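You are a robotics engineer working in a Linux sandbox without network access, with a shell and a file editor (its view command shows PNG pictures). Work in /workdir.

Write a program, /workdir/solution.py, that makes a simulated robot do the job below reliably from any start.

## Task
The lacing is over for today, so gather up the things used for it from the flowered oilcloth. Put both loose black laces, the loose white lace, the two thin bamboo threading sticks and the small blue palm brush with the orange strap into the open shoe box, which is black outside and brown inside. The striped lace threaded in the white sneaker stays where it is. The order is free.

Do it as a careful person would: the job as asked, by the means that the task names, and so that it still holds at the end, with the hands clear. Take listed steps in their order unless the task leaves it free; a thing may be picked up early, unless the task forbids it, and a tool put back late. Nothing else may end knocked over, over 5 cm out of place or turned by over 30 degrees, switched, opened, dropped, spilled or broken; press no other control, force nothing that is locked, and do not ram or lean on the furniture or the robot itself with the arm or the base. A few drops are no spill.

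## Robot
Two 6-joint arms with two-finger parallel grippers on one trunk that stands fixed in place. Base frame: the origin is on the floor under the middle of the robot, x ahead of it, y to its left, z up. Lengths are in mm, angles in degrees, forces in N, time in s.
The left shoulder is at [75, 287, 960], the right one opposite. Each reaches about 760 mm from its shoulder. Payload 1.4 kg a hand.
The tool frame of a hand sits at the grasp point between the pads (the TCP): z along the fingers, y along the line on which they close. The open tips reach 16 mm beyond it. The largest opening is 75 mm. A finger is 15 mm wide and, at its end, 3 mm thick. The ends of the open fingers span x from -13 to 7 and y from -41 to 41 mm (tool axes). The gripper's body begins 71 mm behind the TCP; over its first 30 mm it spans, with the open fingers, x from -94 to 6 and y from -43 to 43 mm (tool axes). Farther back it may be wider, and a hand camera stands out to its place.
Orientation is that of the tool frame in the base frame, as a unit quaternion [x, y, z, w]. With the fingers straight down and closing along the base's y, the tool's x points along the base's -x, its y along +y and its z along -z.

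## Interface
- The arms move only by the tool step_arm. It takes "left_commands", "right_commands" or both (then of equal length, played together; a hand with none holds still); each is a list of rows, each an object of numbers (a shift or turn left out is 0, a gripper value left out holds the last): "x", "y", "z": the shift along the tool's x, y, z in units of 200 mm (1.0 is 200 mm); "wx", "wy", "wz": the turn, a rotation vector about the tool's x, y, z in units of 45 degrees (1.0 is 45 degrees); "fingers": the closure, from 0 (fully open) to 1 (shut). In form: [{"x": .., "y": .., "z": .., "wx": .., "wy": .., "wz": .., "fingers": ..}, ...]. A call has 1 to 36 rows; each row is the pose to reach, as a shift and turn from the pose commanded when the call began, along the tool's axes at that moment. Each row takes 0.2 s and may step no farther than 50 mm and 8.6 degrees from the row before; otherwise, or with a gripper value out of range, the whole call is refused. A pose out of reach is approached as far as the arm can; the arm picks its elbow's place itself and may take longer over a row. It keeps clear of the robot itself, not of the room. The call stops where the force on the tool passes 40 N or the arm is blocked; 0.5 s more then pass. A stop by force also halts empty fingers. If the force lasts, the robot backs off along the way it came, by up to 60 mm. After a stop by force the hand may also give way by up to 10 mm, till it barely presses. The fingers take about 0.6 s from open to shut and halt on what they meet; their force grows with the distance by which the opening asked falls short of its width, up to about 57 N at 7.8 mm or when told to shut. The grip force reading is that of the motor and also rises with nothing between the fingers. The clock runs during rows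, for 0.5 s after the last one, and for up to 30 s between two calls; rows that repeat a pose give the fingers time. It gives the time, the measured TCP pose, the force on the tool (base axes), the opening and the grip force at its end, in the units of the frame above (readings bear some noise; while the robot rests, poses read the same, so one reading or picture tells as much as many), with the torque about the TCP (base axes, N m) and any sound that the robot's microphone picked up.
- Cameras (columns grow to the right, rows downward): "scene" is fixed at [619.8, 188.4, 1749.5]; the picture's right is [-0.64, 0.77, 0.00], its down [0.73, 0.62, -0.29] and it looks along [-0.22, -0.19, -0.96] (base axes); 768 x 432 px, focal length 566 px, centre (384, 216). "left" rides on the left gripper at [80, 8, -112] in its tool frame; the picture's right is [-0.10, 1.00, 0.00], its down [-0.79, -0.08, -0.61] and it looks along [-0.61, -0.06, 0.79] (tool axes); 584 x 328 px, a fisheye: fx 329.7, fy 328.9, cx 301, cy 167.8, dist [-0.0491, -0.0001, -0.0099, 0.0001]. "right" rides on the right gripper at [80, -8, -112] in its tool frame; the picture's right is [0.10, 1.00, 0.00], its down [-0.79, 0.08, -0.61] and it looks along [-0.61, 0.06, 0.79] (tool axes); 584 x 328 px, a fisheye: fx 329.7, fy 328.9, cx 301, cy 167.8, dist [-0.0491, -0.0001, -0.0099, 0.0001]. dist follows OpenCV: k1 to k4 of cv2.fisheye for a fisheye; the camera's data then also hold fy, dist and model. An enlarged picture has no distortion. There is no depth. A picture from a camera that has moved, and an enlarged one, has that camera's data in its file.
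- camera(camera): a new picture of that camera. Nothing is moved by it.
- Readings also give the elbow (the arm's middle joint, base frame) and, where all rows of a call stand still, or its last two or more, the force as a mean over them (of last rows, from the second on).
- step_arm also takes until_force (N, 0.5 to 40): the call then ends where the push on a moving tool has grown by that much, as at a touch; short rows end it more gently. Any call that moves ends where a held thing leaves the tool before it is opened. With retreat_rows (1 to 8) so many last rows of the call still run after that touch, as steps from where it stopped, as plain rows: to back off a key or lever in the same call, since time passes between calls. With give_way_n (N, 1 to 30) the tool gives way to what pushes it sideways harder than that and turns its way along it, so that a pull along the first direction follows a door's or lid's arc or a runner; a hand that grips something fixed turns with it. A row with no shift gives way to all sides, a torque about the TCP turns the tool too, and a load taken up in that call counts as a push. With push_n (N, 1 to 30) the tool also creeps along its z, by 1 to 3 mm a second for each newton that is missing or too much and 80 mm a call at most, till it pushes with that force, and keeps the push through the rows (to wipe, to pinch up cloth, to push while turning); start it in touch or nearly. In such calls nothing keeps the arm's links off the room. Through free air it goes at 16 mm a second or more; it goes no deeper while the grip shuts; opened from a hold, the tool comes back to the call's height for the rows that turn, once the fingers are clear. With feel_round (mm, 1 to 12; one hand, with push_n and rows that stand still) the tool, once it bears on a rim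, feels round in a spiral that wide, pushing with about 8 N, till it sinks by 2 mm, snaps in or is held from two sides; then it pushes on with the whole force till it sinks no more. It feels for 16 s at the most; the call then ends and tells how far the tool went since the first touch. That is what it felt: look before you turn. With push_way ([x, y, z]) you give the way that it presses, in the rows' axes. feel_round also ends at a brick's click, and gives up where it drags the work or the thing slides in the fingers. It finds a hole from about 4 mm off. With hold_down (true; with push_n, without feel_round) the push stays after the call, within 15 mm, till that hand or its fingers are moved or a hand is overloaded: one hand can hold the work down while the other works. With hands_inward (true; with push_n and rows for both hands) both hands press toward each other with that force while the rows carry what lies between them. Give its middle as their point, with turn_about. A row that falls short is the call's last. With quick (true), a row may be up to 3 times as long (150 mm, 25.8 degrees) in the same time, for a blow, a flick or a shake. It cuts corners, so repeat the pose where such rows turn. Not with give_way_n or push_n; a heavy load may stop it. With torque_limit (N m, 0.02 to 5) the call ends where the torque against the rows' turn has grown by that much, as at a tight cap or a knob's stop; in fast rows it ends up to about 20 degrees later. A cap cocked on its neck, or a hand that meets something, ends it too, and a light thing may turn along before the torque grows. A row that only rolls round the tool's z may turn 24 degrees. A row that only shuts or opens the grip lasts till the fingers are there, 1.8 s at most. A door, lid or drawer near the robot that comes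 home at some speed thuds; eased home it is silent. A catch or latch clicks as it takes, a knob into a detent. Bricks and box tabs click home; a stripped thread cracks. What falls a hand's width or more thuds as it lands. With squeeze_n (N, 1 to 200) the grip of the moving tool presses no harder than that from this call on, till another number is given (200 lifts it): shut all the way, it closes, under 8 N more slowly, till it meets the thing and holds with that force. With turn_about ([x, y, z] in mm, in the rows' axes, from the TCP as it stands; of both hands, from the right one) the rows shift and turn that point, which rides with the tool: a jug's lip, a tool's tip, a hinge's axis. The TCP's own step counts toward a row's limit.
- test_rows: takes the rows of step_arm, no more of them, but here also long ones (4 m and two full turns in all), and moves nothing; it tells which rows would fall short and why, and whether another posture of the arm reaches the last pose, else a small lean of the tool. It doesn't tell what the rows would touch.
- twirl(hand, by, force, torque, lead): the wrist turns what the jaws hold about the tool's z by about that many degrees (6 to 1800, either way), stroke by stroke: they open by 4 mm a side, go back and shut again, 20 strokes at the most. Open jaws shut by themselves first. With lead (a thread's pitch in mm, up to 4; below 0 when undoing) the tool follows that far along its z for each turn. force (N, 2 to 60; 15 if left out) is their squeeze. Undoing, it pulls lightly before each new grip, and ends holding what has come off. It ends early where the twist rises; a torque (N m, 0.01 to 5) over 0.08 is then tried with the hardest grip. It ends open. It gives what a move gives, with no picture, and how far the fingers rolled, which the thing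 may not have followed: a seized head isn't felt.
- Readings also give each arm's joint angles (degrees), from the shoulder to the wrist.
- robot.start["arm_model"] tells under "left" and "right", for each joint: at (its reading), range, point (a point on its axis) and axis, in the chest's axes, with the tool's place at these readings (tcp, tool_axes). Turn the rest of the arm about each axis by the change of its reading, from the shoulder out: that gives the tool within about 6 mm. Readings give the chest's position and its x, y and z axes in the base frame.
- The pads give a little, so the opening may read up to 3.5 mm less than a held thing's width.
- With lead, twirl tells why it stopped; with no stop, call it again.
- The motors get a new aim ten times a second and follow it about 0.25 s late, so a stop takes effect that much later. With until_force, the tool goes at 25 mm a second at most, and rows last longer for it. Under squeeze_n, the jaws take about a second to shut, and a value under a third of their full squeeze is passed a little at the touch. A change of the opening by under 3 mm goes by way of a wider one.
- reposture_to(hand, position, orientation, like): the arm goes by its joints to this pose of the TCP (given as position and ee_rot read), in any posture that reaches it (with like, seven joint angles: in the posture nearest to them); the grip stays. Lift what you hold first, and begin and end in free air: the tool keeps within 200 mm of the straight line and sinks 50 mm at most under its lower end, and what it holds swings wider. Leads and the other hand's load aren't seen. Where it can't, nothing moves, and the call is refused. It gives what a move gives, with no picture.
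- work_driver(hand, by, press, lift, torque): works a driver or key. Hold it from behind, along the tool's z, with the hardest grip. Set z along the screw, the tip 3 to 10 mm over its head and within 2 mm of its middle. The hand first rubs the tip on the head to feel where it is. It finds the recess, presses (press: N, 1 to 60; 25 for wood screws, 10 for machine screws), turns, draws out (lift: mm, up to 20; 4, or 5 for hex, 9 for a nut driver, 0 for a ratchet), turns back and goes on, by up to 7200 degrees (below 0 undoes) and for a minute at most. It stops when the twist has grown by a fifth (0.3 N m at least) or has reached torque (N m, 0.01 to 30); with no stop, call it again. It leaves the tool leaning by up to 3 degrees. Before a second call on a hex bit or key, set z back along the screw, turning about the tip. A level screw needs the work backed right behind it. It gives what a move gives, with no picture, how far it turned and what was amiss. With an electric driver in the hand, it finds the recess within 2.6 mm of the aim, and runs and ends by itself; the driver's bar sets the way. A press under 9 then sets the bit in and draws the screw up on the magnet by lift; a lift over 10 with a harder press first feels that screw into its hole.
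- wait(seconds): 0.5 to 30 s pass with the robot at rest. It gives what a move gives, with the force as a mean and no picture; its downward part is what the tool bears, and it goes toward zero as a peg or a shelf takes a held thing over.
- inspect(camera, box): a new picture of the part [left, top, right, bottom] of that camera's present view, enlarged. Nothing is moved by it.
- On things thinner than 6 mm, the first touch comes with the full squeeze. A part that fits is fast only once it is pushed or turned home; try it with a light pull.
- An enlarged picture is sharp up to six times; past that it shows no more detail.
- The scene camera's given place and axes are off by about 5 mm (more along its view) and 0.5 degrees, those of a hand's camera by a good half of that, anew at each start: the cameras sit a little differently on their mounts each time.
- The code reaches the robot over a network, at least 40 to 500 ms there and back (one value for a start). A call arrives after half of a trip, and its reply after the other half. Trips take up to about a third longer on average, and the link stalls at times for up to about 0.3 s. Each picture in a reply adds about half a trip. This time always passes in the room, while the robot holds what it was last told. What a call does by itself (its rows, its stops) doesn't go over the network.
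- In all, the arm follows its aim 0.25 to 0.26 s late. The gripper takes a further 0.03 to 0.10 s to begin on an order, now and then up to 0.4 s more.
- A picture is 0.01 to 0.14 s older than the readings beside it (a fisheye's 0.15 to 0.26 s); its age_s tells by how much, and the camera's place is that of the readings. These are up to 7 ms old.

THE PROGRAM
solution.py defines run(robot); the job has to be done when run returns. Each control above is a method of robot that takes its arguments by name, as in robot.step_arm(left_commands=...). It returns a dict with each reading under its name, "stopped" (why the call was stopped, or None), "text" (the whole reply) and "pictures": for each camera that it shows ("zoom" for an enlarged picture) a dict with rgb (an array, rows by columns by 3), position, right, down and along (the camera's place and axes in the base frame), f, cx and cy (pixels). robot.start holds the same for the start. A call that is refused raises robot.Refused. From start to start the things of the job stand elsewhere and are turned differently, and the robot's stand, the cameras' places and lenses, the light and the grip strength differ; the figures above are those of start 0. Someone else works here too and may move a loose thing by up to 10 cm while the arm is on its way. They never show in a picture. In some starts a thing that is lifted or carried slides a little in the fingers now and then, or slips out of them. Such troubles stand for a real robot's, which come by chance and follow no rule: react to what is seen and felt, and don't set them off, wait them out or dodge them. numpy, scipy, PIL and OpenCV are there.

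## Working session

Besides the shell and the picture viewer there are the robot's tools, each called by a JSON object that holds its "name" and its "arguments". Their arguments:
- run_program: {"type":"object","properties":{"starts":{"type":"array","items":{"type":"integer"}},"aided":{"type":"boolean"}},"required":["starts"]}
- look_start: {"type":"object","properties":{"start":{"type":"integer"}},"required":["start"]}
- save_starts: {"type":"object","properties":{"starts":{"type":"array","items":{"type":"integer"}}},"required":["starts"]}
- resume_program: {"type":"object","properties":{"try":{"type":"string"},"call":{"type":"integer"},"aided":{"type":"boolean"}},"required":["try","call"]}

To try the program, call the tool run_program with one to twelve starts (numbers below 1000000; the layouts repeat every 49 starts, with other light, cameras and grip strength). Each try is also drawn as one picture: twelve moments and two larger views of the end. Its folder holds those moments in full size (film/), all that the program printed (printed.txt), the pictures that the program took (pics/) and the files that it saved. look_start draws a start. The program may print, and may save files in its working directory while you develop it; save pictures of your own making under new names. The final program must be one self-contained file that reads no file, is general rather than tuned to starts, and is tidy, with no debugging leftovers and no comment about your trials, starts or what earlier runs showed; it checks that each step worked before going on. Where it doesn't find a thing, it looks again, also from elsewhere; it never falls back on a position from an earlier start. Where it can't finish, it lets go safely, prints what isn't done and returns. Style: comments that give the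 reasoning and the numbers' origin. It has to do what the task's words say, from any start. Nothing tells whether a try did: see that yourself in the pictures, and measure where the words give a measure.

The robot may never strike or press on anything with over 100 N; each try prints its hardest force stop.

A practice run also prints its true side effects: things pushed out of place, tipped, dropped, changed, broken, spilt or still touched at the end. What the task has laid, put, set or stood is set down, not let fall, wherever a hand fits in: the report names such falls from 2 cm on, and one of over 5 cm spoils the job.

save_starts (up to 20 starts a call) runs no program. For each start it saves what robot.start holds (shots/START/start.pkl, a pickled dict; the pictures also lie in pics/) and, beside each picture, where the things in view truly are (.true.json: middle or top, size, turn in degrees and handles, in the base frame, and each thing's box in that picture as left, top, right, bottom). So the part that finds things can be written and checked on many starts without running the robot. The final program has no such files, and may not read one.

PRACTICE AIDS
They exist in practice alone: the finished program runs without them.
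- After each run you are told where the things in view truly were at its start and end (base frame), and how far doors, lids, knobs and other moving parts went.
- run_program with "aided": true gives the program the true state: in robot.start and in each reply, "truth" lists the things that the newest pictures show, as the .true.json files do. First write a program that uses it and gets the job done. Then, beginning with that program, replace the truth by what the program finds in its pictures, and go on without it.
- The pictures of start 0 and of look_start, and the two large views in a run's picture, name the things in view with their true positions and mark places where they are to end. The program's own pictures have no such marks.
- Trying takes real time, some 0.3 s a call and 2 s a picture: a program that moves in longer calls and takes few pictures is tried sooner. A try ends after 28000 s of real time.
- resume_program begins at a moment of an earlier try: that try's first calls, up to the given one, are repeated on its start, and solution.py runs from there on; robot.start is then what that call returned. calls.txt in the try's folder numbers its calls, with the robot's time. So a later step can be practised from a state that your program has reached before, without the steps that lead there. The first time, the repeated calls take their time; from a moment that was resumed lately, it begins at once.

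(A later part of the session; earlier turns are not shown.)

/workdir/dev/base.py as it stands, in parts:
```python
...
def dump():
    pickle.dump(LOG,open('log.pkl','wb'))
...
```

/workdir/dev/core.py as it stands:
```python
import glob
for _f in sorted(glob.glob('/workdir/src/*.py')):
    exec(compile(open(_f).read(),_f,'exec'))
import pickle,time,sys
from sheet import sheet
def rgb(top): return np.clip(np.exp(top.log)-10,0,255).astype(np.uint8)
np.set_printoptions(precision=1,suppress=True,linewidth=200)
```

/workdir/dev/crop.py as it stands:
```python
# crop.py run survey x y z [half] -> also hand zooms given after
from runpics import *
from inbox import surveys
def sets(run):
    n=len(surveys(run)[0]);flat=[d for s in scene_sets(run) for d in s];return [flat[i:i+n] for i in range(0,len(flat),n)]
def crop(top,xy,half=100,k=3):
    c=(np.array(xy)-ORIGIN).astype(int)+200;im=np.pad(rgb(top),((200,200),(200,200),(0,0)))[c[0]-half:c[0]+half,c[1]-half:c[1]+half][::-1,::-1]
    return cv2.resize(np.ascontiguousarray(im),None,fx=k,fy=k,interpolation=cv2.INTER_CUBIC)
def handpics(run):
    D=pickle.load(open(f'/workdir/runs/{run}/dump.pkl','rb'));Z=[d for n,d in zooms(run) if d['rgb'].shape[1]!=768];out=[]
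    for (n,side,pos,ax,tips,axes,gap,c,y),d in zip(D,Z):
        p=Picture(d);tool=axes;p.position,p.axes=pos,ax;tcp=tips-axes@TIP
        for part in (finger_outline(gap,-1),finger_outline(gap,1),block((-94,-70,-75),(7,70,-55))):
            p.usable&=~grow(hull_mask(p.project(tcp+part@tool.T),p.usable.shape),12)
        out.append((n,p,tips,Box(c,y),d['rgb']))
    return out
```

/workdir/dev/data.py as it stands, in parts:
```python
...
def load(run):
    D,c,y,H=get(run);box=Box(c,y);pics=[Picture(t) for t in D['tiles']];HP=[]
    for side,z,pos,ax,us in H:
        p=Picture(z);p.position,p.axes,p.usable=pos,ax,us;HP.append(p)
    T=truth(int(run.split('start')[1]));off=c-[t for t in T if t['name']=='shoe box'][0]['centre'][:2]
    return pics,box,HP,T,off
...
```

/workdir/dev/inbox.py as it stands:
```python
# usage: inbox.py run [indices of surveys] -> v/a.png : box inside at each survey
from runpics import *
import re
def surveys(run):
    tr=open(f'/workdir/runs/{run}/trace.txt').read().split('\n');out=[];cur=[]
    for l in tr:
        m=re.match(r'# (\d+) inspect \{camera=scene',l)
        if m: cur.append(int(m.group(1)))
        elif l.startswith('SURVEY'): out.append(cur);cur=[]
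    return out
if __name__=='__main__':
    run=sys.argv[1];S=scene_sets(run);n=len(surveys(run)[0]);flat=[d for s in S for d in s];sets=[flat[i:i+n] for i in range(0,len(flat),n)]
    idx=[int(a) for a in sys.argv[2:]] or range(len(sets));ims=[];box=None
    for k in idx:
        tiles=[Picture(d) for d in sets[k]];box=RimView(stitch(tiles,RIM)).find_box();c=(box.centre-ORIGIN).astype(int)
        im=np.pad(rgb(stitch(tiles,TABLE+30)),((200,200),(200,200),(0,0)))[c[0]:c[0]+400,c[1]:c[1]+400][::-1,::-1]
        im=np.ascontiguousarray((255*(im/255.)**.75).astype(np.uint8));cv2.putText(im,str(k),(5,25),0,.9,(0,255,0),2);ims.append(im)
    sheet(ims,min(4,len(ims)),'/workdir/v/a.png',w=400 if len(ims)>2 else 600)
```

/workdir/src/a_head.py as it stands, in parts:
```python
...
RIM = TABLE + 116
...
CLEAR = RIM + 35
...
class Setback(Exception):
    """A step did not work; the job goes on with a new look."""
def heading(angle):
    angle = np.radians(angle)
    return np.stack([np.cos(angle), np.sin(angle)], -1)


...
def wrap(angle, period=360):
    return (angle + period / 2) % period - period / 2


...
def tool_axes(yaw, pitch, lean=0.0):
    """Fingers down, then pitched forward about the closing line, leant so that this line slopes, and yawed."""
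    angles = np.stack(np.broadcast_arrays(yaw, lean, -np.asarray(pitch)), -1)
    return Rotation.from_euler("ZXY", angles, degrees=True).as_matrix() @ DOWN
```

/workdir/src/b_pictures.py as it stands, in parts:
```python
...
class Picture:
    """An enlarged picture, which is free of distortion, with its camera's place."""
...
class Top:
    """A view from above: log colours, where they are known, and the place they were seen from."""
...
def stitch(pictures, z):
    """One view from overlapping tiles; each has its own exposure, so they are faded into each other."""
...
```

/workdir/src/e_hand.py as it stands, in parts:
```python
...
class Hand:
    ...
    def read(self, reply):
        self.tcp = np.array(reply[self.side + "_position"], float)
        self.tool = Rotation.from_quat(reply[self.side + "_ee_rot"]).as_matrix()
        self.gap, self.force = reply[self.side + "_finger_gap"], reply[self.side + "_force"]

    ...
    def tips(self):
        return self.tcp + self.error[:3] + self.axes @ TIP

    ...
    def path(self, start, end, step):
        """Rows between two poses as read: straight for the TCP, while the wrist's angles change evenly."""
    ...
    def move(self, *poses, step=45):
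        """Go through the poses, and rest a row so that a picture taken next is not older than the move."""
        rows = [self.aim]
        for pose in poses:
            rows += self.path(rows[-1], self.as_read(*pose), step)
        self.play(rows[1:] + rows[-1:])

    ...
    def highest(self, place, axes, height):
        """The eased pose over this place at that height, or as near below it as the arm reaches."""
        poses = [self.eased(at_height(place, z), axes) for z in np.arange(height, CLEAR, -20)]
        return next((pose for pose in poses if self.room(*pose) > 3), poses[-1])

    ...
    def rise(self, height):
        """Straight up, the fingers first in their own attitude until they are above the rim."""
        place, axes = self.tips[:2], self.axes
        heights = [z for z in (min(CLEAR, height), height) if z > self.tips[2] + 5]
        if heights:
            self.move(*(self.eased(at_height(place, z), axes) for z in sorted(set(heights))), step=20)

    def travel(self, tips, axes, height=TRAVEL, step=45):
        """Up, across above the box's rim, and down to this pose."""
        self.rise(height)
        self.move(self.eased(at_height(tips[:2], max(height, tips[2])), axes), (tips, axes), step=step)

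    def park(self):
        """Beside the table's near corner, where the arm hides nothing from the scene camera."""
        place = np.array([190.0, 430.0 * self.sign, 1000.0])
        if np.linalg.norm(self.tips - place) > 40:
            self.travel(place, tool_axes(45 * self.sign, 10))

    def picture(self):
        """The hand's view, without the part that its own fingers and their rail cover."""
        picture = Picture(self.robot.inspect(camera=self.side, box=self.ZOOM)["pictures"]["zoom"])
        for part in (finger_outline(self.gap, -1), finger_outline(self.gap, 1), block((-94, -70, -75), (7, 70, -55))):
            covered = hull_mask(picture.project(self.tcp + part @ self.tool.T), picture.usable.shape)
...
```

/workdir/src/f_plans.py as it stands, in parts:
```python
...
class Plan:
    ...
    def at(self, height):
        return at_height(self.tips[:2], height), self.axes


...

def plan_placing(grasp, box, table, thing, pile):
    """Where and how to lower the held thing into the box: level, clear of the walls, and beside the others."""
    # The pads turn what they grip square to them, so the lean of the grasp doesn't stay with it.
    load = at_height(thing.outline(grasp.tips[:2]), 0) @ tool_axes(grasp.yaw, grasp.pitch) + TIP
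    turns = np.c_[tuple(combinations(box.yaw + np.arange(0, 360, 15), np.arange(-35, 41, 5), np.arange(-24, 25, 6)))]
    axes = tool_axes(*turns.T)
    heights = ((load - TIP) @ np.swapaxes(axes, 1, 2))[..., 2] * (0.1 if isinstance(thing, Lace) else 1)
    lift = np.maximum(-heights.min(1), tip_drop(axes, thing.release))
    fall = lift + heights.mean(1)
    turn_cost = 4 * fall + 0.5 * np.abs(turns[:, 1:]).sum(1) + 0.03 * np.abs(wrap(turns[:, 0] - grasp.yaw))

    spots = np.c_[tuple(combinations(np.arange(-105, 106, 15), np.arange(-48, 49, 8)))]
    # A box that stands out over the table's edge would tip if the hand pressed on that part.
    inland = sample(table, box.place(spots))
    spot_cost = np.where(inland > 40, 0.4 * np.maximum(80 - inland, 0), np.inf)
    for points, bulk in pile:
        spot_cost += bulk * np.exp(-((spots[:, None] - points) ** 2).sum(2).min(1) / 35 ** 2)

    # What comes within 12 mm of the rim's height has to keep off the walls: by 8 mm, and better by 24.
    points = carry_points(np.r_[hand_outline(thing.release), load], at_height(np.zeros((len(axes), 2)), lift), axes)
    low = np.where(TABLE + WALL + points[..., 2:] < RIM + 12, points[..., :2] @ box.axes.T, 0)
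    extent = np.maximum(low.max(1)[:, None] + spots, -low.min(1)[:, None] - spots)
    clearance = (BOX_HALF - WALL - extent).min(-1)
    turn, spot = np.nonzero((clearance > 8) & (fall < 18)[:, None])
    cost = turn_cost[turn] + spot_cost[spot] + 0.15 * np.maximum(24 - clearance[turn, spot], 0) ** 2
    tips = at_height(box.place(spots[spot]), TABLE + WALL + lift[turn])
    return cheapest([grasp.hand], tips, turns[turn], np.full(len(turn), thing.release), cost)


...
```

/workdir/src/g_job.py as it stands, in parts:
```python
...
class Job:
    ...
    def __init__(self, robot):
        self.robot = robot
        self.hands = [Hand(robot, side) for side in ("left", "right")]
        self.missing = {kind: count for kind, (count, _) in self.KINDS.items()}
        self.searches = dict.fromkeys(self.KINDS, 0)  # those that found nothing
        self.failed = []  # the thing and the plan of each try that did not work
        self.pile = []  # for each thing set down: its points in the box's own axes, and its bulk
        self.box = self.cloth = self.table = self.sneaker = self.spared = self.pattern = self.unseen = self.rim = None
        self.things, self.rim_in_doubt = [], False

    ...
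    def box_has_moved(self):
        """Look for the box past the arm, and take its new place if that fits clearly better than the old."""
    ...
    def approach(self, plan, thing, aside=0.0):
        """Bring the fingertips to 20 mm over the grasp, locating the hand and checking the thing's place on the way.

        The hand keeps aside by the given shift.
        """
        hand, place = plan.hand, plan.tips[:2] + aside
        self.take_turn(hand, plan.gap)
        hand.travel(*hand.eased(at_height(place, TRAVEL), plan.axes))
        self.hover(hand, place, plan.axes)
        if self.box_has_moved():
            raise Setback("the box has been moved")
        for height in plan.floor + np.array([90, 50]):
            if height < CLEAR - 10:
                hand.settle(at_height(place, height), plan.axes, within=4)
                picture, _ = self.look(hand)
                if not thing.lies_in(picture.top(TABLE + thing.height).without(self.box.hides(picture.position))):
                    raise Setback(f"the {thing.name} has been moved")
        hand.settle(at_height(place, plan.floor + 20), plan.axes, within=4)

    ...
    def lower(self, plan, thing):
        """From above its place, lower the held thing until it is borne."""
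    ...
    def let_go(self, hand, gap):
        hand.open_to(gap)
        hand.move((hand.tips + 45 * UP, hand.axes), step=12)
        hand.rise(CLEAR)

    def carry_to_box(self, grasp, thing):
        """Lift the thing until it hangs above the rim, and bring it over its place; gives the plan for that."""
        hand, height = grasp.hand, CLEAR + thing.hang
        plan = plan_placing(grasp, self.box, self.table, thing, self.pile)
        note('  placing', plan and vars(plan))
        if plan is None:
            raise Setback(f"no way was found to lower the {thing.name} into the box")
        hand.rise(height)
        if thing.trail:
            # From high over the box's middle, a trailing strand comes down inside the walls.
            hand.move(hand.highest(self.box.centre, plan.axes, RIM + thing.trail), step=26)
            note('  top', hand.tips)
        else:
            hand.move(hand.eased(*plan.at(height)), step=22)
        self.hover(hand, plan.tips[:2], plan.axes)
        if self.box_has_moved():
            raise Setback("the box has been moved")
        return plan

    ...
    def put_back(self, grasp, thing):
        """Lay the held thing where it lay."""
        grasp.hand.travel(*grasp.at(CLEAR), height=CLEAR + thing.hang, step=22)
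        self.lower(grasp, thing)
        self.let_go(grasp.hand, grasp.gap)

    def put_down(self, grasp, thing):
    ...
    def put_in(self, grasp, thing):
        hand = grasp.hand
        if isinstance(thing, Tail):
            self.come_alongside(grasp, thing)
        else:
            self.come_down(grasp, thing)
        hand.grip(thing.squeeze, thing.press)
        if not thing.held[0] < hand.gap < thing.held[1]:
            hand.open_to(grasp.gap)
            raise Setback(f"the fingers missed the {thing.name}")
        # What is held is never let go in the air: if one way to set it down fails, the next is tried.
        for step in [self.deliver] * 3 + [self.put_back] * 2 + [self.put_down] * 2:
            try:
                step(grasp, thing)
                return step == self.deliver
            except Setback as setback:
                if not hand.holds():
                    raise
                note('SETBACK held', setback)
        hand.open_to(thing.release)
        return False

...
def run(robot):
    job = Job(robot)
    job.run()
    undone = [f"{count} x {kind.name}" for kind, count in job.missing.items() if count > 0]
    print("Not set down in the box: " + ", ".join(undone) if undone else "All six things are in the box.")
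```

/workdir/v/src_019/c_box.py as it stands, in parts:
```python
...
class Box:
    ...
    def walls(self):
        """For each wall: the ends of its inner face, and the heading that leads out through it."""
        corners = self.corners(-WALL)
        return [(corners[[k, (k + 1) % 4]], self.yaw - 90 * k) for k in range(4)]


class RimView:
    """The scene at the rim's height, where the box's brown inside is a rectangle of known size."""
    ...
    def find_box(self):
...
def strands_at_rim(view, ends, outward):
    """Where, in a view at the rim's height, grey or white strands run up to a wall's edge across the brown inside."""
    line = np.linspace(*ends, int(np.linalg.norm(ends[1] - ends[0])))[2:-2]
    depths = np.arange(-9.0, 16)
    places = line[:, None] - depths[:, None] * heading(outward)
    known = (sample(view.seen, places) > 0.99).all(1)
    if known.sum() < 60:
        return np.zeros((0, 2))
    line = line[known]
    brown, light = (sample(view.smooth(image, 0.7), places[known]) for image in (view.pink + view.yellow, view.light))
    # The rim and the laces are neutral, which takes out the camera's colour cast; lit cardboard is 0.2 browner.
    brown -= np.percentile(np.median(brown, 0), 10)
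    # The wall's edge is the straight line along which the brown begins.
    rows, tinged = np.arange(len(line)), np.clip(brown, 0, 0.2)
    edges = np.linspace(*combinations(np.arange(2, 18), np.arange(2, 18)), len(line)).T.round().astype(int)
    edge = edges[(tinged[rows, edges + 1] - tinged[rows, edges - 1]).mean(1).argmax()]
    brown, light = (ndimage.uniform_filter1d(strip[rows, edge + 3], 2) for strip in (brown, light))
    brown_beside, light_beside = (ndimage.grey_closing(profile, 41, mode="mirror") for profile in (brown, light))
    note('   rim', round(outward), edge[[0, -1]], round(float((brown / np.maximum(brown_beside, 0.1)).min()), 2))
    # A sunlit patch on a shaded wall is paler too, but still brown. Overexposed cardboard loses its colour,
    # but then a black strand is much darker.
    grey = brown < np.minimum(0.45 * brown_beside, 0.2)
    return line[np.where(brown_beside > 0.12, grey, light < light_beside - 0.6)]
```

```bash
cd /workdir; d=$(ls -d runs/022_*25*); sed -n '747,$p' $d/trace.txt | grep -v '^#\|^~' | cut -c1-260 | head -60; cat $d/printed.txt | head
```

```text
SETBACK held the left hand's camera does not find the cloth's print
  set False [503.7 257.7 735.5] [500.1 257.3 720. ] 5.5
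SURVEY box [450.8 -36.9] 175.28
  things ((black lace [509.3 247.2] 2379 True 0 0))
   rim 175 [7 6] 0.9
   rim 85 [8 7] 0.72
   rim -5 [8 8] 0.78
   rim -95 [8 6] 0.71
  tails ()
FETCH black lace [509.3 247.2] {hand=left tips=[519.3 261.2 720. ] gap=75 cost=75.21 yaw=90 pitch=0 lean=0 floor=720} None
  located [ 1.7 -8.4 -0.  -0.2 -3.8  5.2] tips [519.2 264.5 877.6]
  box 0.65 (0.92 [-1.7 -1.4])
  located [ 2.2 -8.6  0.6 -0.2 -3.8  5.1] tips [521.  260.2 810.9]
  located [ 2.5 -9.7  0.8 -0.2 -3.7  5. ] tips [519.4 259.8 769.2]
  down True [516.9 260.8 719. ] [519.3 261.2 720. ] 718.4
  placing {hand=left tips=[539.8 -52.2 727.8] gap=55 cost=88.63 yaw=355.28 pitch=40 lean=0 floor=731.65}
  top [ 451.6  -35.4 1234.5]
  located None tips [538.2 -53.8 876.2]
  located None tips [539.  -53.4 919.6]
  located None tips [540.5 -53.4 961.6]
SETBACK held the left hand's camera does not find the cloth's print
  placing {hand=left tips=[539.8 -52.2 727.8] gap=55 cost=88.63 yaw=355.28 pitch=40 lean=0 floor=731.65}
  top [ 453.7  -36.6 1231.9]
  located None tips [539.2 -54.3 877.6]
  located None tips [538.8 -53.4 919.4]
  located None tips [540.  -53.2 961.3]
SETBACK held the left hand's camera does not find the cloth's print
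  placing {hand=left tips=[539.8 -52.2 727.8] gap=55 cost=88.63 yaw=355.28 pitch=40 lean=0 floor=731.65}
  top [ 453.6  -37.  1232.1]
  located None tips [539.7 -54.2 875.2]
  located None tips [540.9 -54.1 920. ]
  located None tips [540.5 -52.3 961.9]
SETBACK held the left hand's camera does not find the cloth's print
  set False [522.7 260.9 734.7] [519.3 261.2 720. ] 3.6
SURVEY box [450.8 -36.8] 175.33
  things ((black lace [521.5 251.9] 3072 True 0 0))
   rim 175 [6 6] 0.94
   rim 85 [8 8] 0.77
   rim -5 [8 8] 0.76
   rim -95 [8 6] 0.75
  tails ()
  view [521.5 251.9 720. ] 0 {hand=left tips=[513.9 223.4 910.1] gap=75 cost=6.89 yaw=255 pitch=-25 lean=0 floor=912.67}
  located [ -3.  -14.3  -1.6  -2.7  -5.9   4.7] tips [509.8 218.7 909.9]
  things ((black lace [528.4 254.1] 2764 True 0 0))
FETCH black lace [528.4 254.1] {hand=left tips=[513.2 274.7 720. ] gap=75 cost=77.9 yaw=255 pitch=0 lean=0 floor=720} None
  located [ -0.  -14.5   0.5  -0.6  -4.7   5. ] tips [517.5 274.7 880.1]
  box 0.75 (0.93 [-1.4 -1.3])
  located [  0.6 -13.5   1.2  -0.5  -4.6   5. ] tips [511.9 276.2 808.9]
  located [  1.  -11.7   1.5  -0.4  -4.5   5.2] tips [516.2 275.3 773.7]
  down True [516.5 274.3 719.3] [513.2 274.7 720. ] 719.21
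  placing {hand=left tips=[387.1 -79.8 726.7] gap=55 cost=117.79 yaw=400.33 pitch=-5 lean=-6 floor=730.42}
  top [ 454.1  -34.  1232.4]
  located [ -4.4 -17.8  -1.1  -2.   -1.9   4.9] tips [383.7 -86.2 873.9]
  box 0.61 (0.78 [-2.5 -0.8])
  set False [388.9 -81.4 742.4] [387.1 -79.8 726.7] 5.3
SURVEY box [449.5 -37.2] 175.86
  things ()
   rim 176 [7 8] 0.89
   rim 86 [7 8] 0.61
   rim -4 [6 8] 0.77
Not set down in the box: 1 x black lace
```

```bash
cd /workdir; d=$(ls -d runs/022_*32*); grep -n '^~\|^!\|FETCH\|SETBACK\|placing' $d/trace.txt | grep -v 'stops so far' | cut -c1-150 | sed -n '20,110p'
```

```text
104:~ r [ 1.5 -1.3  4.3] [ 0.2 -0.8 -0.6] at [ 555.5 -159.9  890.9]
113:~ r [-2.2  0.2 -5.7] [-0.1  0.9 -0.1] at [ 558.4 -169.5  829.8]
117:~ r [1.9 1.6 9.1] [ 0.1 -0.9 -0. ] at [ 563.3 -168.   804.2]
136:~ r [ 3.9  0.3 12.1] [ 0.1 -0.7 -0.2] at [ 561.4 -169.4  738.8]
137:  placing {hand=right tips=[448.   17.8 724. ] gap=24 cost=54.89 yaw=510.45 pitch=10 lean=0 floor=725.08}
139:~ r [-0.3 -0.3 -6.4] [-0.4  1.2 -0.1] at [ 559.5 -170.1  930.6]
142:~ r [ 1.2 -1.9 -6.4] [-0.6  0.6 -0.6] at [447.4  10.5 930.9]
144:~ r [ 0.4 -1.   5.3] [ 0.4 -0.4 -0. ] at [447.9  12.4 892.6]
150:! 104  (right hand out of reach, approached as far as the arm can: row 2 (row 2: joint 4 at its end (1 is at the shoulder); short by 10.0 mm and 1
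151:SETBACK held the right arm stopped: short of its goal
152:  placing {hand=right tips=[452.   33.3 725.6] gap=24 cost=59.41 yaw=510.45 pitch=10 lean=-6 floor=728.21}
154:~ r [-5.5 -4.3  2. ] [-1.4  1.4  0.4] at [433.5  24.1 940.6]
157:~ r [-5.9 -4.3 15.3] [-0.4  0.4 -0. ] at [441.5  40.5 903.8]
165:~ r [-8.5 -6.5 11.8] [-0.8  0.8  0.1] at [438.5  38.6 797.6]
185:~ r [-11.4  -9.2  -2.9] [-1.6  1.8  0.1] at [434.9  35.6 790.9]
187:~ r [-7.1 -7.3  1. ] [-1.3  1.5  0. ] at [427.8  28.3 890.3]
189:~ r [-6.7 -6.6  7.3] [-1.1  1.1  0.1] at [428.2  29.  896.6]
191:~ r [-6.4 -5.5 -2.3] [-1.7  2.   0. ] at [421.4  23.1 917. ]
194:~ r [-3.6 -2.1 18.8] [-1.   0.9  0.7] at [ 179.3 -416.7 1037.1]
203:FETCH bamboo stick [447.7 158.3] {hand=left tips=[447.7 158.3 720. ] gap=18 cost=0 yaw=4.81 pitch=0 lean=0 floor=720} None
205:~ l [0.5 0.7 3. ] [-0.1 -0.6  0.2] at [449.2 159.1 920. ]
207:~ l [2.1 0.4 5.8] [-0.1 -0.6  0.2] at [450.8 158.8 892.8]
215:~ l [ 1.8 -1.5  6.2] [-0.4 -0.6  0.3] at [444.1 144.5 838.1]
220:~ l [ 1.3 -1.9  6.6] [-0.1 -0.7 -0.2] at [443.  144.8 790.1]
238:~ l [ 3.6 -2.  13.8] [-0.3 -0.7 -0.2] at [446.8 143.  735.6]
239:  placing {hand=left tips=[409.  -13.3 728.4] gap=24 cost=39.43 yaw=375.36 pitch=-5 lean=0 floor=728.93}
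241:~ l [ 0.4  0.2 -4.7] [ 0.2  0.6 -0.1] at [447.2 143.2 934.6]
243:~ l [15.9 -8.7  4.8] [-2.8 -4.1  0. ] at [420.4 -34.1 944. ]
245:~ l [ 3.9 -1.2  6. ] [-1.1 -1.1 -0. ] at [409.2 -27.3 895.2]
253:~ l [ 2.3 -2.2  6.7] [-0.4 -0.4  0.2] at [404.4 -36.8 800. ]
270:~ l [-3.3  2.3 -9.7] [ 0.8  1.  -0. ] at [397.6 -30.6 790.9]
272:~ l [13.1 -9.8  0.7] [-2.4 -3.1 -0.1] at [410.7 -40.4 894.6]
274:~ l [11.7 -8.5 -2.1] [-2.  -2.6 -0.1] at [409.3 -39.1 891.8]
276:~ l [ 17.7 -13.3  -0.4] [-3.  -4.2  0.1] at [426.6 -52.  923.6]
278:~ l [-0.7 -0.8 -1.5] [ 0.3  0.3 -0. ] at [ 178.8  406.  1021.5]
287:FETCH white lace [ 426.2 -249.4] {hand=right tips=[ 428.9 -248.7  720. ] gap=75 cost=21.01 yaw=330 pitch=0 lean=0 floor=720} None
289:~ r [-6.8 -6.  14. ] [-1.2  0.3 -0.1] at [ 417.2 -241.   933.4]
291:~ r [-5.6 -5.8 17.1] [-1.1  0.2 -0.1] at [ 418.4 -240.8  906.5]
298:~ r [-5.3 -4.5 17.7] [-1.1  0.5  0.2] at [ 424.1 -251.   824.4]
302:~ r [-5.5 -5.5 16.5] [-0.8  0.4  0.1] at [ 424.8 -255.1  781.1]
317:~ r [ -5.4 -10.6  25.1] [-1.1  0.4  0.4] at [ 424.2 -256.8  735.2]
318:  placing {hand=right tips=[402.6  21.5 723.5] gap=75 cost=62.71 yaw=345.37 pitch=-5 lean=0 floor=724.05}
320:~ r [-4.1 -3.5 11.7] [-1.1  1.3 -0.2] at [ 417.9 -260.6 1043.5]
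322:~ r [-3.6 -6.8 11. ] [-1.1  0.6 -0.2] at [ 391.3    5.8 1042.3]
324:~ r [-6.3 -4.7 13.5] [-0.2  0.5 -0. ] at [392.2  11.3 895.2]
331:~ r [-7.1 -5.9  9.9] [-0.7  0.7  0.1] at [389.9  17.6 791.9]
345:~ r [-11.   -8.1  -1.8] [-1.5  1.9  0.1] at [387.   15.4 798.6]
347:~ r [-7.4 -6.6 -1.1] [-1.7  1.8  0.1] at [379.2   8.4 886.3]
349:~ r [-7.3 -6.4  3.9] [-1.4  1.4  0.1] at [379.3   8.6 891.3]
351:~ r [-6.4 -5.  -0.5] [-1.7  1.8  0.1] at [372.5   3.2 916.9]
353:~ r [-2.9 -2.  18. ] [-0.9  1.1  0.2] at [ 177.9 -428.1 1034.5]
366:~ r [-5.2 -5.4 11.9] [-0.9  0.8 -0.7] at [328.3 -65.1 984.9]
374:FETCH black lace [414.9 276.3] {hand=left tips=[422. 272. 720.] gap=61 cost=38.81 yaw=315 pitch=0 lean=0 floor=720} None
377:~ r [-3.4 -1.  18. ] [-0.9  1.2  0.9] at [ 175.6 -421.9 1034.2]
379:~ l [-0.3  1.5  2. ] [-0.3 -0.1  0.7] at [413.2 250.8 926.1]
381:~ l [1.5 0.2 5.5] [-0.3 -0.5  0.5] at [415.  249.5 899.6]
388:~ l [ 3.1 -2.2  5.3] [-0.5 -0.8 -0.3] at [420.7 264.1 830.5]
392:~ l [ 2.9 -1.5  4.2] [-0.6 -0.9 -0.5] at [418.9 267.2 787.6]
409:~ l [ 1.9 -0.  12.1] [ 0.  -0.2 -0.1] at [422.3 266.3 735.1]
410:  placing {hand=left tips=[582.7  -0.7 726. ] gap=55 cost=84.66 yaw=345.45 pitch=30 lean=0 floor=729}
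412:~ l [-1.2 -0.1 -0.5] [-0.   0.2 -0.3] at [ 419.4  266.3 1039.2]
414:~ l [0.1 2.  1.3] [ 0.4 -0.2  0.1] at [ 473.4    1.9 1248.1]
418:~ l [-1.3 -2.8  4.9] [-0.6 -0.6 -0.2] at [570.8  -6.2 892.9]
425:~ l [ 2.7 -1.  10. ] [-0.4 -0.6 -0.2] at [574.8 -14.7 806.1]
438:~ l [ -3.5   2.6 -13.1] [ 0.8  1.2 -0. ] at [569.9 -11.6 798.6]
440:~ l [-0.2  1.8  4.2] [-0.1 -0.2 -0. ] at [569.7  -9.8 903.5]
442:~ l [0.3 1.6 0.3] [0.2 0.2 0.1] at [570.2 -10.  899.6]
444:~ l [-1.1  1.4 -7.4] [0.4 0.7 0. ] at [568.7  -8.4 921.7]
446:~ l [-0.1 -0.  -1.2] [ 0.4  0.4 -0.2] at [ 184.9  414.  1028.5]
459:~ r [-5.6 -5.7 11.8] [-0.9  0.8 -0.5] at [326.  -60.  984.5]
467:FETCH black lace [547.2 262.3] {hand=left tips=[550.4 273.9 720. ] gap=75 cost=61.98 yaw=75 pitch=0 lean=0 floor=720} None
470:~ r [-4.7 -1.9 18.1] [-0.8  1.6  0.6] at [ 174.2 -422.4 1034.2]
472:~ l [13.4  2.9  6. ] [ 0.1 -3.8  0. ] at [560.3 263.  936.8]
474:~ l [-2.7  2.4 -7.6] [-0.   1.3 -0. ] at [544.2 262.5 893.2]
481:~ l [ 0.9 -1.1  4.5] [-0.4 -0.6  0.3] at [552.1 269.7 843.7]
486:~ l [ 2.4 -2.3  7.3] [-0.2 -1.   0.1] at [549.2 272.3 791.3]
503:~ l [ 5.1 -1.2 17.2] [-0.4 -1.  -0.2] at [550.6 274.4 737.4]
504:  placing {hand=left tips=[582.8  -0.8 727.3] gap=55 cost=106.34 yaw=345.4 pitch=35 lean=0 floor=730.72}
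506:~ l [17.3  2.4  1.1] [ 0.7 -3.8  0.2] at [ 564.   277.  1040.6]
508:~ l [ 1.2  1.6 -2.6] [-0.3  0.9  0.4] at [ 475.5    4.8 1244.3]
512:~ l [-1.9 -2.9  4.2] [-0.8 -0.6 -0. ] at [570.3  -2.5 891.9]
520:~ l [ 3.7 -1.3 10.7] [-0.5 -0.9  0. ] at [573.2 -13.2 806.3]
532:~ l [ -3.4   2.8 -13.3] [ 0.7  1.1 -0. ] at [566.2  -9.2 799.6]
534:~ l [ -1.6   1.8 -11.3] [ 0.5  0.8 -0.1] at [564.6  -7.4 886.3]
536:~ l [-0.7  1.6 -6. ] [0.5 0.7 0. ] at [565.5  -7.6 891.6]
538:~ l [0.  0.4 5.2] [-0.4 -0.7  0. ] at [565.5  -7.2 932.9]
540:~ l [-0.9 -0.6 -1. ] [0.2 0.3 0.2] at [ 182.7  414.9 1027.6]
553:~ r [-5.9 -6.6 11.1] [-0.8  0.7 -0.4] at [325.5 -60.6 983.7]
563:~ r [-3.9 -2.1 18. ] [-0.9  1.3  0.2] at [ 175.  -422.4 1034.3]
```

```bash
cd /workdir; grep -l 'left the tool' runs/*/trace.txt; cat dev/t15.py
```

```text
runs/014_start3/trace.txt
runs/015_start15/trace.txt
from crop import *
import core,glob as G,inspect
C=pickle.load(open('/workdir/v/rims.pkl','rb'))
for r in sorted(G.glob('/workdir/runs/018_*')):
    run=os.path.basename(r)
    if run in C: continue
    v=stitch([Picture(d) for d in sets(run)[-1]],RIM);b=RimView(v).find_box()
    C[run]=(v.log.astype(np.float16),v.seen,v.eye,b.centre,b.yaw)
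pickle.dump(C,open('/workdir/v/rims.pkl','wb'))
src=open('/workdir/src/c_box.py').read()
src=src[src.index('def strands_at_rim'):]
src=src[:src.index("    note('   rim'")]+"    return line,brown,brown_beside,light,light_beside\n"
exec(src)
for run,(log,seen,eye,c,y) in C.items():
    v=Top(log.astype(np.float32),seen,eye);b=Box(c,y);out=[]
    for ends,o in b.walls():
        face=(ends[0]-eye[:2])@heading(o)*116/(eye[2]-RIM)
        if face<10: continue
        line,br,bb,l,lb=strands_at_rim(v,ends,o)
        q=br/np.maximum(bb,0.1);k=q.argmin()
        if q[k]<0.62: out.append('f%d at %d/%d q%.2f br %.2f/%.2f dl %.2f n%d'%(face,k,len(q),q[k],br[k],bb[k],l[k]-np.median(l[max(k-12,0):k+12]),(q<0.45).sum()))
    if out: print(run,' | '.join(out))
```

```bash
cd /workdir; python3 - <<'E'
import glob,re,numpy as np
rows=[]
for d in sorted(glob.glob('runs/022_*')):
    for k,l in enumerate(open(d+'/trace.txt')):
        if l.startswith('~'):
            v=[float(x) for x in re.findall(r'-?\d+\.?\d*(?:e[-+]?\d+)?',l)]
            if len(v)>=9 and v[6]<230 and abs(v[7])>380: rows.append((d[-2:],l[2],round(np.linalg.norm(v[:3]),1),round(np.linalg.norm(v[3:6]),1)))
import itertools
for k,g in itertools.groupby(sorted(rows,key=lambda r:r[:2]),key=lambda r:r[:2]): print(k,[float(r[2]) for r in g])
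E
```

```text
('12', 'l') [2.4, 2.0, 2.1, 2.4]
('12', 'r') [2.0, 1.8, 3.0, 2.9]
('22', 'l') [3.7, 2.4, 2.4, 2.0]
('22', 'r') [3.5, 3.6, 1.3, 1.3]
('25', 'l') [3.7, 1.9, 2.2, 1.0, 1.1, 0.7, 4.1, 2.0, 2.2, 2.7, 3.5, 2.2, 2.2]
('25', 'r') [2.6, 1.3, 2.5, 2.7, 2.9, 3.3, 3.1, 3.1, 2.6]
('26', 'l') [4.3, 2.2, 3.3, 3.1]
('26', 'r') [3.1, 2.5, 1.7, 1.6, 3.6]
('27', 'l') [1.2, 2.1, 2.8, 2.4]
('27', 'r') [3.7, 2.3, 3.0, 3.6, 5.1, 5.5, 3.7, 4.7]
('29', 'l') [4.2, 3.0, 2.1, 1.7]
('29', 'r') [3.1, 1.9, 1.6, 1.8]
('30', 'l') [2.4, 2.0, 1.4, 2.9, 2.6]
('30', 'r') [2.3, 2.1, 3.1, 2.3]
('31', 'l') [3.2, 3.9, 4.5, 3.4]
('31', 'r') [2.3, 2.0, 2.1, 3.3]
('32', 'l') [3.3, 1.8, 1.2, 1.5]
('32', 'r') [3.6, 3.0, 19.3, 18.3, 18.3, 18.8, 18.5]
('33', 'l') [1.8, 1.7, 1.8]
('33', 'r') [2.6, 1.4, 2.1, 2.5, 1.9, 2.7]
('35', 'l') [2.8, 2.9, 2.5, 3.1]
('35', 'r') [2.7, 2.8, 3.9, 2.1]
('36', 'l') [3.1, 1.5, 2.6]
('36', 'r') [3.0, 2.2, 4.0, 2.8, 2.1, 4.3, 1.6]
```

```bash
cd /workdir; ls runs/014_start3 runs/015_start15; for r in 014_start3 015_start15; do grep -n -B3 -A6 'left the tool' runs/$r/trace.txt | cut -c1-220 | head -14; done
```

```text
runs/014_start3:
calls.txt
dump.pkl
film
film.png
pics
printed.txt
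solution.py
trace.txt

runs/015_start15:
calls.txt
dump.pkl
film
film.png
pics
printed.txt
solution.py
trace.txt
203-  placing {hand=right tips=[484.  -29.7 723.5] gap=75 cost=43.27 yaw=148.08 pitch=-5 lean=0}
204-# 163 t=261.1 r 16 d [  17.7   45.7 -162.7] -> (616.1 -253.1 889.6) F (12 0.3 0.2) gap 49.3 54.9 
205-# 164 t=268.2 r 36 d [181.8 -78.5  -5.2] -> (543.4 -111.9 902.3) F (1.5 0.7 0.8) gap 0 39 
206:! 164 stopped in row 32 (right hand): the held thing left the tool; the commanded pose is now the measured one (stopped in row 32 (right hand): the held thing left the tool; the commanded pose is now the measured one
207:SETBACK the right arm stopped: stopped in row 32 (right hand): the held thing left the tool; the commanded pose is now the measured one
208-# 165 t=269.5 r 3 d [ -2.4  -1.3 -12.8] -> (539.9 -111.6 902) F (-2.4 -2.4 -3) gap 0 38.8 
209-# 166 t=275.3 r 25 d [ 404.   113.6 -222. ] -> (202.2 -426.9 1012.2) F (-1.6 1.5 -3.2) gap 0 39 
210-# 167 inspect {camera=scene box=(0 139 272 292)}
211-# 168 inspect {camera=scene box=(0 279 272 432)}
212-# 169 inspect {camera=scene box=(248 0 520 153)}
213-# 170 inspect {camera=scene box=(248 139 520 292)}
168-# 137 t=206.7 l 1 d [-0.1 -0.1  2.5] -> (327.1 269.5 736.8) F (2.8 0.4 8.3) gap 74.9 0.1 
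169-  down True [308.5 284.1 721.2] [305.6 284.8 720. ] 720.89
170-# 138 t=212.9 l 6 d [0. 0. 0.] -> (322.3 266.3 736.8) F (0.3 -0.9 0.3) gap 8.6 0.4 {squeeze_n=20}
171:! 138 stopped in row 2 (left hand): the held thing left the tool; the commanded pose is now the measured one (stopped in row 2 (left hand): the held thing left the tool; the commanded pose is now the measured one)
172-# 139 t=214.3 l 2 d [0. 0. 0.] -> (336.4 274.3 739.8) F (2.2 1.1 2.9) gap 74.8 0.1 {squeeze_n=200}
173:SETBACK the left arm stopped: stopped in row 2 (left hand): the held thing left the tool; the commanded pose is now the measured one
174-# 140 t=218.1 l 16 d [   2.4   21.7 -179.2] -> (333.7 274.6 911.2) F (-0.7 -0.7 -2.5) gap 75 0 
175-# 141 t=223.3 l 23 d [193.8   1.9 -93.8] -> (205.6 416 1011.5) F (-0.9 -1.6 -1.4) gap 75 0.1 
176-# 142 inspect {camera=scene box=(0 139 272 292)}
177-# 143 inspect {camera=scene box=(0 279 272 432)}
178-# 144 inspect {camera=scene box=(248 139 520 292)}
179-# 145 inspect {camera=scene box=(248 279 520 432)}
```

```bash
cd /workdir/dev; cat > t26.py <<'E'
from crop import *
import core,glob as G
C=pickle.load(open('/workdir/v/rims.pkl','rb'))
for r in sorted(G.glob('/workdir/runs/019_*')+G.glob('/workdir/runs/022_*')):
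    run=os.path.basename(r)
    if run in C: continue
    v=stitch([Picture(d) for d in sets(run)[-1]],RIM);b=RimView(v).find_box()
    C[run]=(v.log.astype(np.float16),v.seen,v.eye,b.centre,b.yaw)
for run,k in (('022_start25',5),('022_start25',6),('022_start27',4),('022_start27',5)):
    if run+'_%d'%k in C: continue
    v=stitch([Picture(d) for d in sets(run)[k]],RIM);b=RimView(v).find_box()
    C[run+'_%d'%k]=(v.log.astype(np.float16),v.seen,v.eye,b.centre,b.yaw)
pickle.dump(C,open('/workdir/v/rims.pkl','wb'))
src=open('/workdir/src/c_box.py').read()
src=src[src.index('def strands_at_rim'):]
note=lambda *a:None
exec(src);old=strands_at_rim
exec(src.replace('"mirror"','"nearest"'));new=strands_at_rim
for run,(log,seen,eye,c,y) in C.items():
    v=Top(log.astype(np.float32),seen,eye);b=Box(c,y);out=[]
    for ends,o in b.walls():
        face=(ends[0]-eye[:2])@heading(o)*116/(eye[2]-RIM)
        a,n=old(v,ends,o),new(v,ends,o)
        if len(a)>1 or len(n)>1: out.append('f%d old %d new %d d=%s'%(face,len(a),len(n),np.round(np.sort(np.linalg.norm(a[:,None]-ends,axis=2).min(1))[[0,-1]]) if len(a) else ''))
    if out: print(run,' | '.join(out))
E
python3 t26.py
```

```text
014_start0 f0 old 4 new 4 d=[85. 88.] | f-10 old 14 new 14 d=[31. 91.]
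014_start11 f-5 old 11 new 11 d=[ 78. 121.]
014_start17 f-6 old 17 new 17 d=[37. 86.] | f4 old 7 new 7 d=[138. 144.]
014_start3 f0 old 6 new 6 d=[113. 118.]
015_start1 f34 old 2 new 2 d=[87. 88.] | f-26 old 13 new 13 d=[125. 152.]
015_start11 f-4 old 32 new 32 d=[ 47. 152.]
015_start13 f9 old 4 new 4 d=[74. 77.] | f-21 old 25 new 25 d=[ 76. 109.]
015_start15 f7 old 8 new 8 d=[110. 117.]
015_start21 f13 old 5 new 5 d=[15. 19.]
015_start28 f-17 old 24 new 24 d=[ 33. 147.]
015_start3 f0 old 12 new 12 d=[ 75. 115.]
015_start34 f3 old 20 new 20 d=[123. 142.]
015_start5 f-5 old 5 new 5 d=[66. 70.]
015_start7 f-8 old 31 new 31 d=[ 83. 125.]
015_start8 f-7 old 5 new 5 d=[107. 111.]
018_start1 f-4 old 13 new 13 d=[40. 52.]
018_start13 f-21 old 19 new 19 d=[71. 98.]
018_start17 f-6 old 13 new 13 d=[37. 75.]
018_start21 f-24 old 4 new 4 d=[ 94. 120.]
019_start14 f-5 old 34 new 34 d=[52. 92.] | f-3 old 12 new 12 d=[35. 61.]
019_start18 f-10 old 4 new 4 d=[85. 88.]
019_start19 f-3 old 6 new 6 d=[33. 38.]
019_start22 f4 old 24 new 24 d=[  2. 141.]
019_start32 f3 old 3 new 3 d=[ 2. 40.]
022_start25 f1 old 32 new 32 d=[54. 86.]
022_start26 f-1 old 22 new 22 d=[25. 49.]
022_start27 f0 old 2 new 2 d=[2. 3.]
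022_start31 f-18 old 3 new 3 d=[123. 142.]
022_start32 f3 old 3 new 3 d=[2. 4.]
022_start33 f-14 old 30 new 30 d=[37. 92.]
022_start36 f-6 old 12 new 12 d=[64. 86.]
022_start25_5 f21 old 3 new 3 d=[125. 127.]
022_start25_6 f21 old 4 new 4 d=[145. 148.]
022_start27_4 f0 old 2 new 2 d=[2. 3.]
022_start27_5 f0 old 2 new 2 d=[2. 3.]
```

```bash
cd /workdir; cp -r src v/src_022; python3 - <<'E'
import re
def sub(f,a,b):
    s=open(f).read(); assert s.count(a)==1,(f,a,s.count(a)); open(f,'w').write(s.replace(a,b))
sub('src/c_box.py','''    line = np.linspace(*ends, int(np.linalg.norm(ends[1] - ends[0])))[2:-2]
''','''    # The last 7 mm are left out, as the next wall's pale edge shows there.
    line = np.linspace(*ends, int(np.linalg.norm(ends[1] - ends[0])))[7:-7]
''')
sub('src/c_box.py','ndimage.grey_closing(profile, 41, mode="mirror")','ndimage.grey_closing(profile, 41)')
sub('src/e_hand.py','''            self.travel(place, tool_axes(45 * self.sign, 10))
''','''            self.travel(place, tool_axes(45 * self.sign, 10))
            # Here the arm rests within 6 mm of its command. Any more is an error in the tally of that
            # command, which a stop or a shortfall has left behind.
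            if np.linalg.norm(self.tcp - self.aim[0]) > 8:
                self.aim = (self.tcp, self.tool)
''')
sub('src/f_plans.py','''def plan_placing(grasp, box, table, thing, pile):
    """Where and how to lower the held thing into the box: level, clear of the walls, and beside the others."""
''','''def plan_placing(grasp, box, table, thing, pile, failed):
    """How to lower the held thing into the box: level, clear of the walls, beside the others, and unlike what failed."""
''')
sub('src/f_plans.py','''np.abs(wrap(turns[:, 0] - grasp.yaw))

''','''np.abs(wrap(turns[:, 0] - grasp.yaw))
    for plan in failed:
        turn_cost += 60 * (np.abs(wrap(turns[:, 0] - plan.yaw)) < 40) * (np.abs(turns[:, 1] - plan.pitch) < 15)

''')
sub('src/g_job.py','''        plan = plan_placing(grasp, self.box, self.table, thing, self.pile)
''','''        plan = plan_placing(grasp, self.box, self.table, thing, self.pile, self.placings)
''')
sub('src/g_job.py','''            raise Setback(f"no way was found to lower the {thing.name} into the box")
        hand.rise(height)
''','''            raise Setback(f"no way was found to lower the {thing.name} into the box")
        self.placings.append(plan)
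        hand.rise(height)
''')
sub('src/g_job.py','''        if self.box_has_moved():
            raise Setback("the box has been moved")
        return plan
''','''        if self.box_has_moved():
            self.placings.clear()
            raise Setback("the box has been moved")
        return plan
''')
sub('src/g_job.py','''        self.pile = []  # for each''','''        self.placings = []  # the plans tried for setting down what is held now
        self.pile = []  # for each''')
sub('src/g_job.py','''        for step in [self.deliver] * 3 + [self.put_back] * 2 + [self.put_down] * 2:
''','''        self.placings.clear()
        for step in [self.deliver] * 4 + [self.put_back] * 2 + [self.put_down] * 2:
''')
sub('src/g_job.py','''        grasp.hand.travel(*grasp.at(CLEAR), height=CLEAR + thing.hang, step=22)
        self.lower(grasp, thing)
        self.let_go(grasp.hand, grasp.gap)
''','''        hand, height = grasp.hand, CLEAR + thing.hang
        if thing.trail:
            hand.rise(height)
            hand.move(hand.highest(grasp.tips[:2], grasp.axes, RIM + thing.trail), step=26)
        hand.travel(*grasp.at(CLEAR), height=height, step=22)
        self.lower(grasp, thing)
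        self.let_go(hand, grasp.gap)
''')
sub('src/g_job.py','''"Not set down in the box: "''','''"Not known to be in the box: "''')
E
cd dev; python3 t26.py | grep -v '^014\|^015' | head -30; sed -n 1,200p fake.py | head -80
```

```text
018_start1 f-4 old 13 new 13 d=[40. 52.]
018_start13 f-21 old 19 new 19 d=[71. 98.]
018_start17 f-6 old 13 new 13 d=[37. 75.]
018_start21 f-24 old 4 new 4 d=[ 94. 120.]
019_start14 f-5 old 34 new 34 d=[52. 92.] | f-3 old 12 new 12 d=[35. 61.]
019_start18 f-10 old 4 new 4 d=[85. 88.]
019_start19 f-3 old 6 new 6 d=[33. 38.]
019_start22 f4 old 23 new 23 d=[119. 141.]
019_start32 f3 old 17 new 17 d=[ 7. 40.]
022_start22 f4 old 16 new 16 d=[22. 37.]
022_start25 f1 old 32 new 32 d=[54. 86.]
022_start26 f-1 old 22 new 22 d=[25. 49.]
022_start31 f-18 old 3 new 3 d=[123. 142.]
022_start33 f-14 old 30 new 30 d=[37. 92.]
022_start36 f-6 old 12 new 12 d=[64. 86.]
022_start25_5 f21 old 3 new 3 d=[125. 127.]
022_start25_6 f21 old 4 new 4 d=[145. 148.]
# kinematic dry run on the true layouts: plans, row limits and joint room
from core import *
from layout import truth
import builtins
LOG=[]
def note(*a): LOG.append(a)
import core; core.note=note
class Fake:
    class Refused(Exception): pass
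    def __init__(s,start):
        s.start=start;s.p={k:(np.array(start[k+'_position'],float),Rotation.from_quat(start[k+'_ee_rot']).as_matrix()) for k in('left','right')};s.gap={'left':75,'right':75};s.worst=99;s.rows=0;s.width=0;s.hands=None
    def step_arm(s,**kw):
        side='left' if 'left_commands' in kw else 'right';p0,R0=s.p[side];p,R=p0,R0;h=s.hands[side=='right'];P=[];Q=[]
        assert 1<=len(kw[side+'_commands'])<=36
        for r in kw[side+'_commands']:
            q=p0+R0@np.array([r['x'],r['y'],r['z']])*200;S=R0@Rotation.from_rotvec(np.array([r['wx'],r['wy'],r['wz']])*45,degrees=True).as_matrix()
            assert np.linalg.norm(q-p)<=50 and np.degrees(Rotation.from_matrix(R.T@S).magnitude())<=8.6,(np.linalg.norm(q-p),np.degrees(Rotation.from_matrix(R.T@S).magnitude()))
            p,R=q,S;P.append(p);Q.append(R);s.rows+=1
        room=h.posture(np.array(P),np.array(Q))[1];s.worst=min(s.worst,room[1:].min() if len(room)>1 else 99)
        s.p[side]=(p,R);g=75*(1-r['fingers']);s.gap[side]=max(g,s.width)
        if g>s.width and 'squeeze_n' in kw: s.width=0
        low=p[2]+(R@TIP)[2]-tip_drop(R,s.gap[side]);pr=p+UP*max(720-low,0)
        return {side+'_position':pr,side+'_ee_rot':Rotation.from_matrix(R).as_quat(),side+'_finger_gap':s.gap[side],side+'_force':[0,0,max(720-low,0)],'stopped':None,'text':''}
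def synth(t,shift=(0,0)):
    c=np.array(t['centre'][:2])+shift
    if 'brush' in t['name']:
        u=(GRID-c)@heading(np.array([t['yaw'],t['yaw']+90])).T;return Brush((np.abs(u[...,0]/41)**3+np.abs(u[...,1]/25)**3)<1)
    if 'black' in t['name']:
        th=BlackLace((np.abs(GRID-c)<[25,70]).all(2)&(np.indices(SHAPE)[0]%10<4));return th
    if 'stick' in t['name']:
        return Stick(c+np.outer([-.5,.5],heading(t['yaw']))*t['size'][0],c+np.outer([-.5,.5],heading(t['yaw']))*(t['size'][0]+12),100)
def setup(i):
    st=pickle.load(open(f'/workdir/shots/{i}/start.pkl','rb'));R=Fake(st);J=Job(R);R.hands=J.hands;T=truth(i)
    b=[t for t in T if t['name']=='shoe box'][0];J.box=Box(b['centre'][:2],b['yaw'])
    w=[t for t in T if t['name']=='white lace'][0]['centre'];o=np.array(w[:2])-[419,-253]
    J.cloth=((GRID>=o+[350,-335])&(GRID<=o+[850,335])).all(2);J.table=ndimage.distance_transform_edt(J.cloth);J.sneaker=J.spared=np.zeros(SHAPE,bool)
    J.look=lambda hand:(Dummy(),True);J.box_has_moved=lambda:False
    return R,J,T
class Dummy:
    position=np.array([0,0,2000.])
    def top(s,z): return Top(np.zeros(SHAPE+(3,),np.float32),np.zeros(SHAPE,bool),None)
def short(p): return p and f'{p.hand.side[0]} {p.tips[:2].round()} c{p.cost:.0f} y{p.yaw:.0f} p{p.pitch:.0f} l{p.lean:.0f}'
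if __name__=='__main__':
  for i in (list(map(int,sys.argv[1:])) or range(40)):
    R,J,T=setup(i);out=f'{i:2d}'
    for t in sorted(T,key=lambda t:'brush' not in t['name']):
        th=synth(t)
        if th is None: continue
        J.things=[th];LOG.clear();R.worst=99;g=J.grasp_for(th)
        R.width=0
        o=Hand.grip
        def ot(s,squeeze,press=None):
            if press is not None: R.width=48 if isinstance(th,Brush) else 3.4
            o(s,squeeze,press or 0)
        Hand.grip=ot
        try: J.fetch(th)
        except Setback as e: out+=f' SETBACK {e}'
        Hand.grip=o
        for h in J.hands: h.park()
        pl=[a[1] for a in LOG if a[0]=='  placing']
        out+=f" | {t['name'][:5]} "+(f"c{g.cost:.0f} p{g.pitch:.0f} l{g.lean:.0f}" if g else 'RAKE')+(f" >c{pl[0]['cost']:.0f} z{pl[0]['tips'][2]:.0f}" if pl and pl[0] else '')+(f' ROOM{R.worst:.0f}' if R.worst<0.5 else '')+''.join(f' top{a[1][2]:.0f}' for a in LOG if a[0]=='  top')
    J.missing[Tail]=0;out+=' | tails'
    for ends,o_ in J.box.walls():
        for sh in (0.03,0.5,0.97):
            th=Tail(ends[0]+sh*(ends[1]-ends[0]),o_);J.things=[];g=J.grasp_for(th);out+=' %s'%(g and round(g.cost) or '-')
        out+=' v%s,'%('+' if plan_view(J.hands,at_height(ends.mean(0),RIM),o_+90,lambda eye:(ends[0]-eye)@heading(o_)>90) else '-')
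    print(out,flush=True)
```

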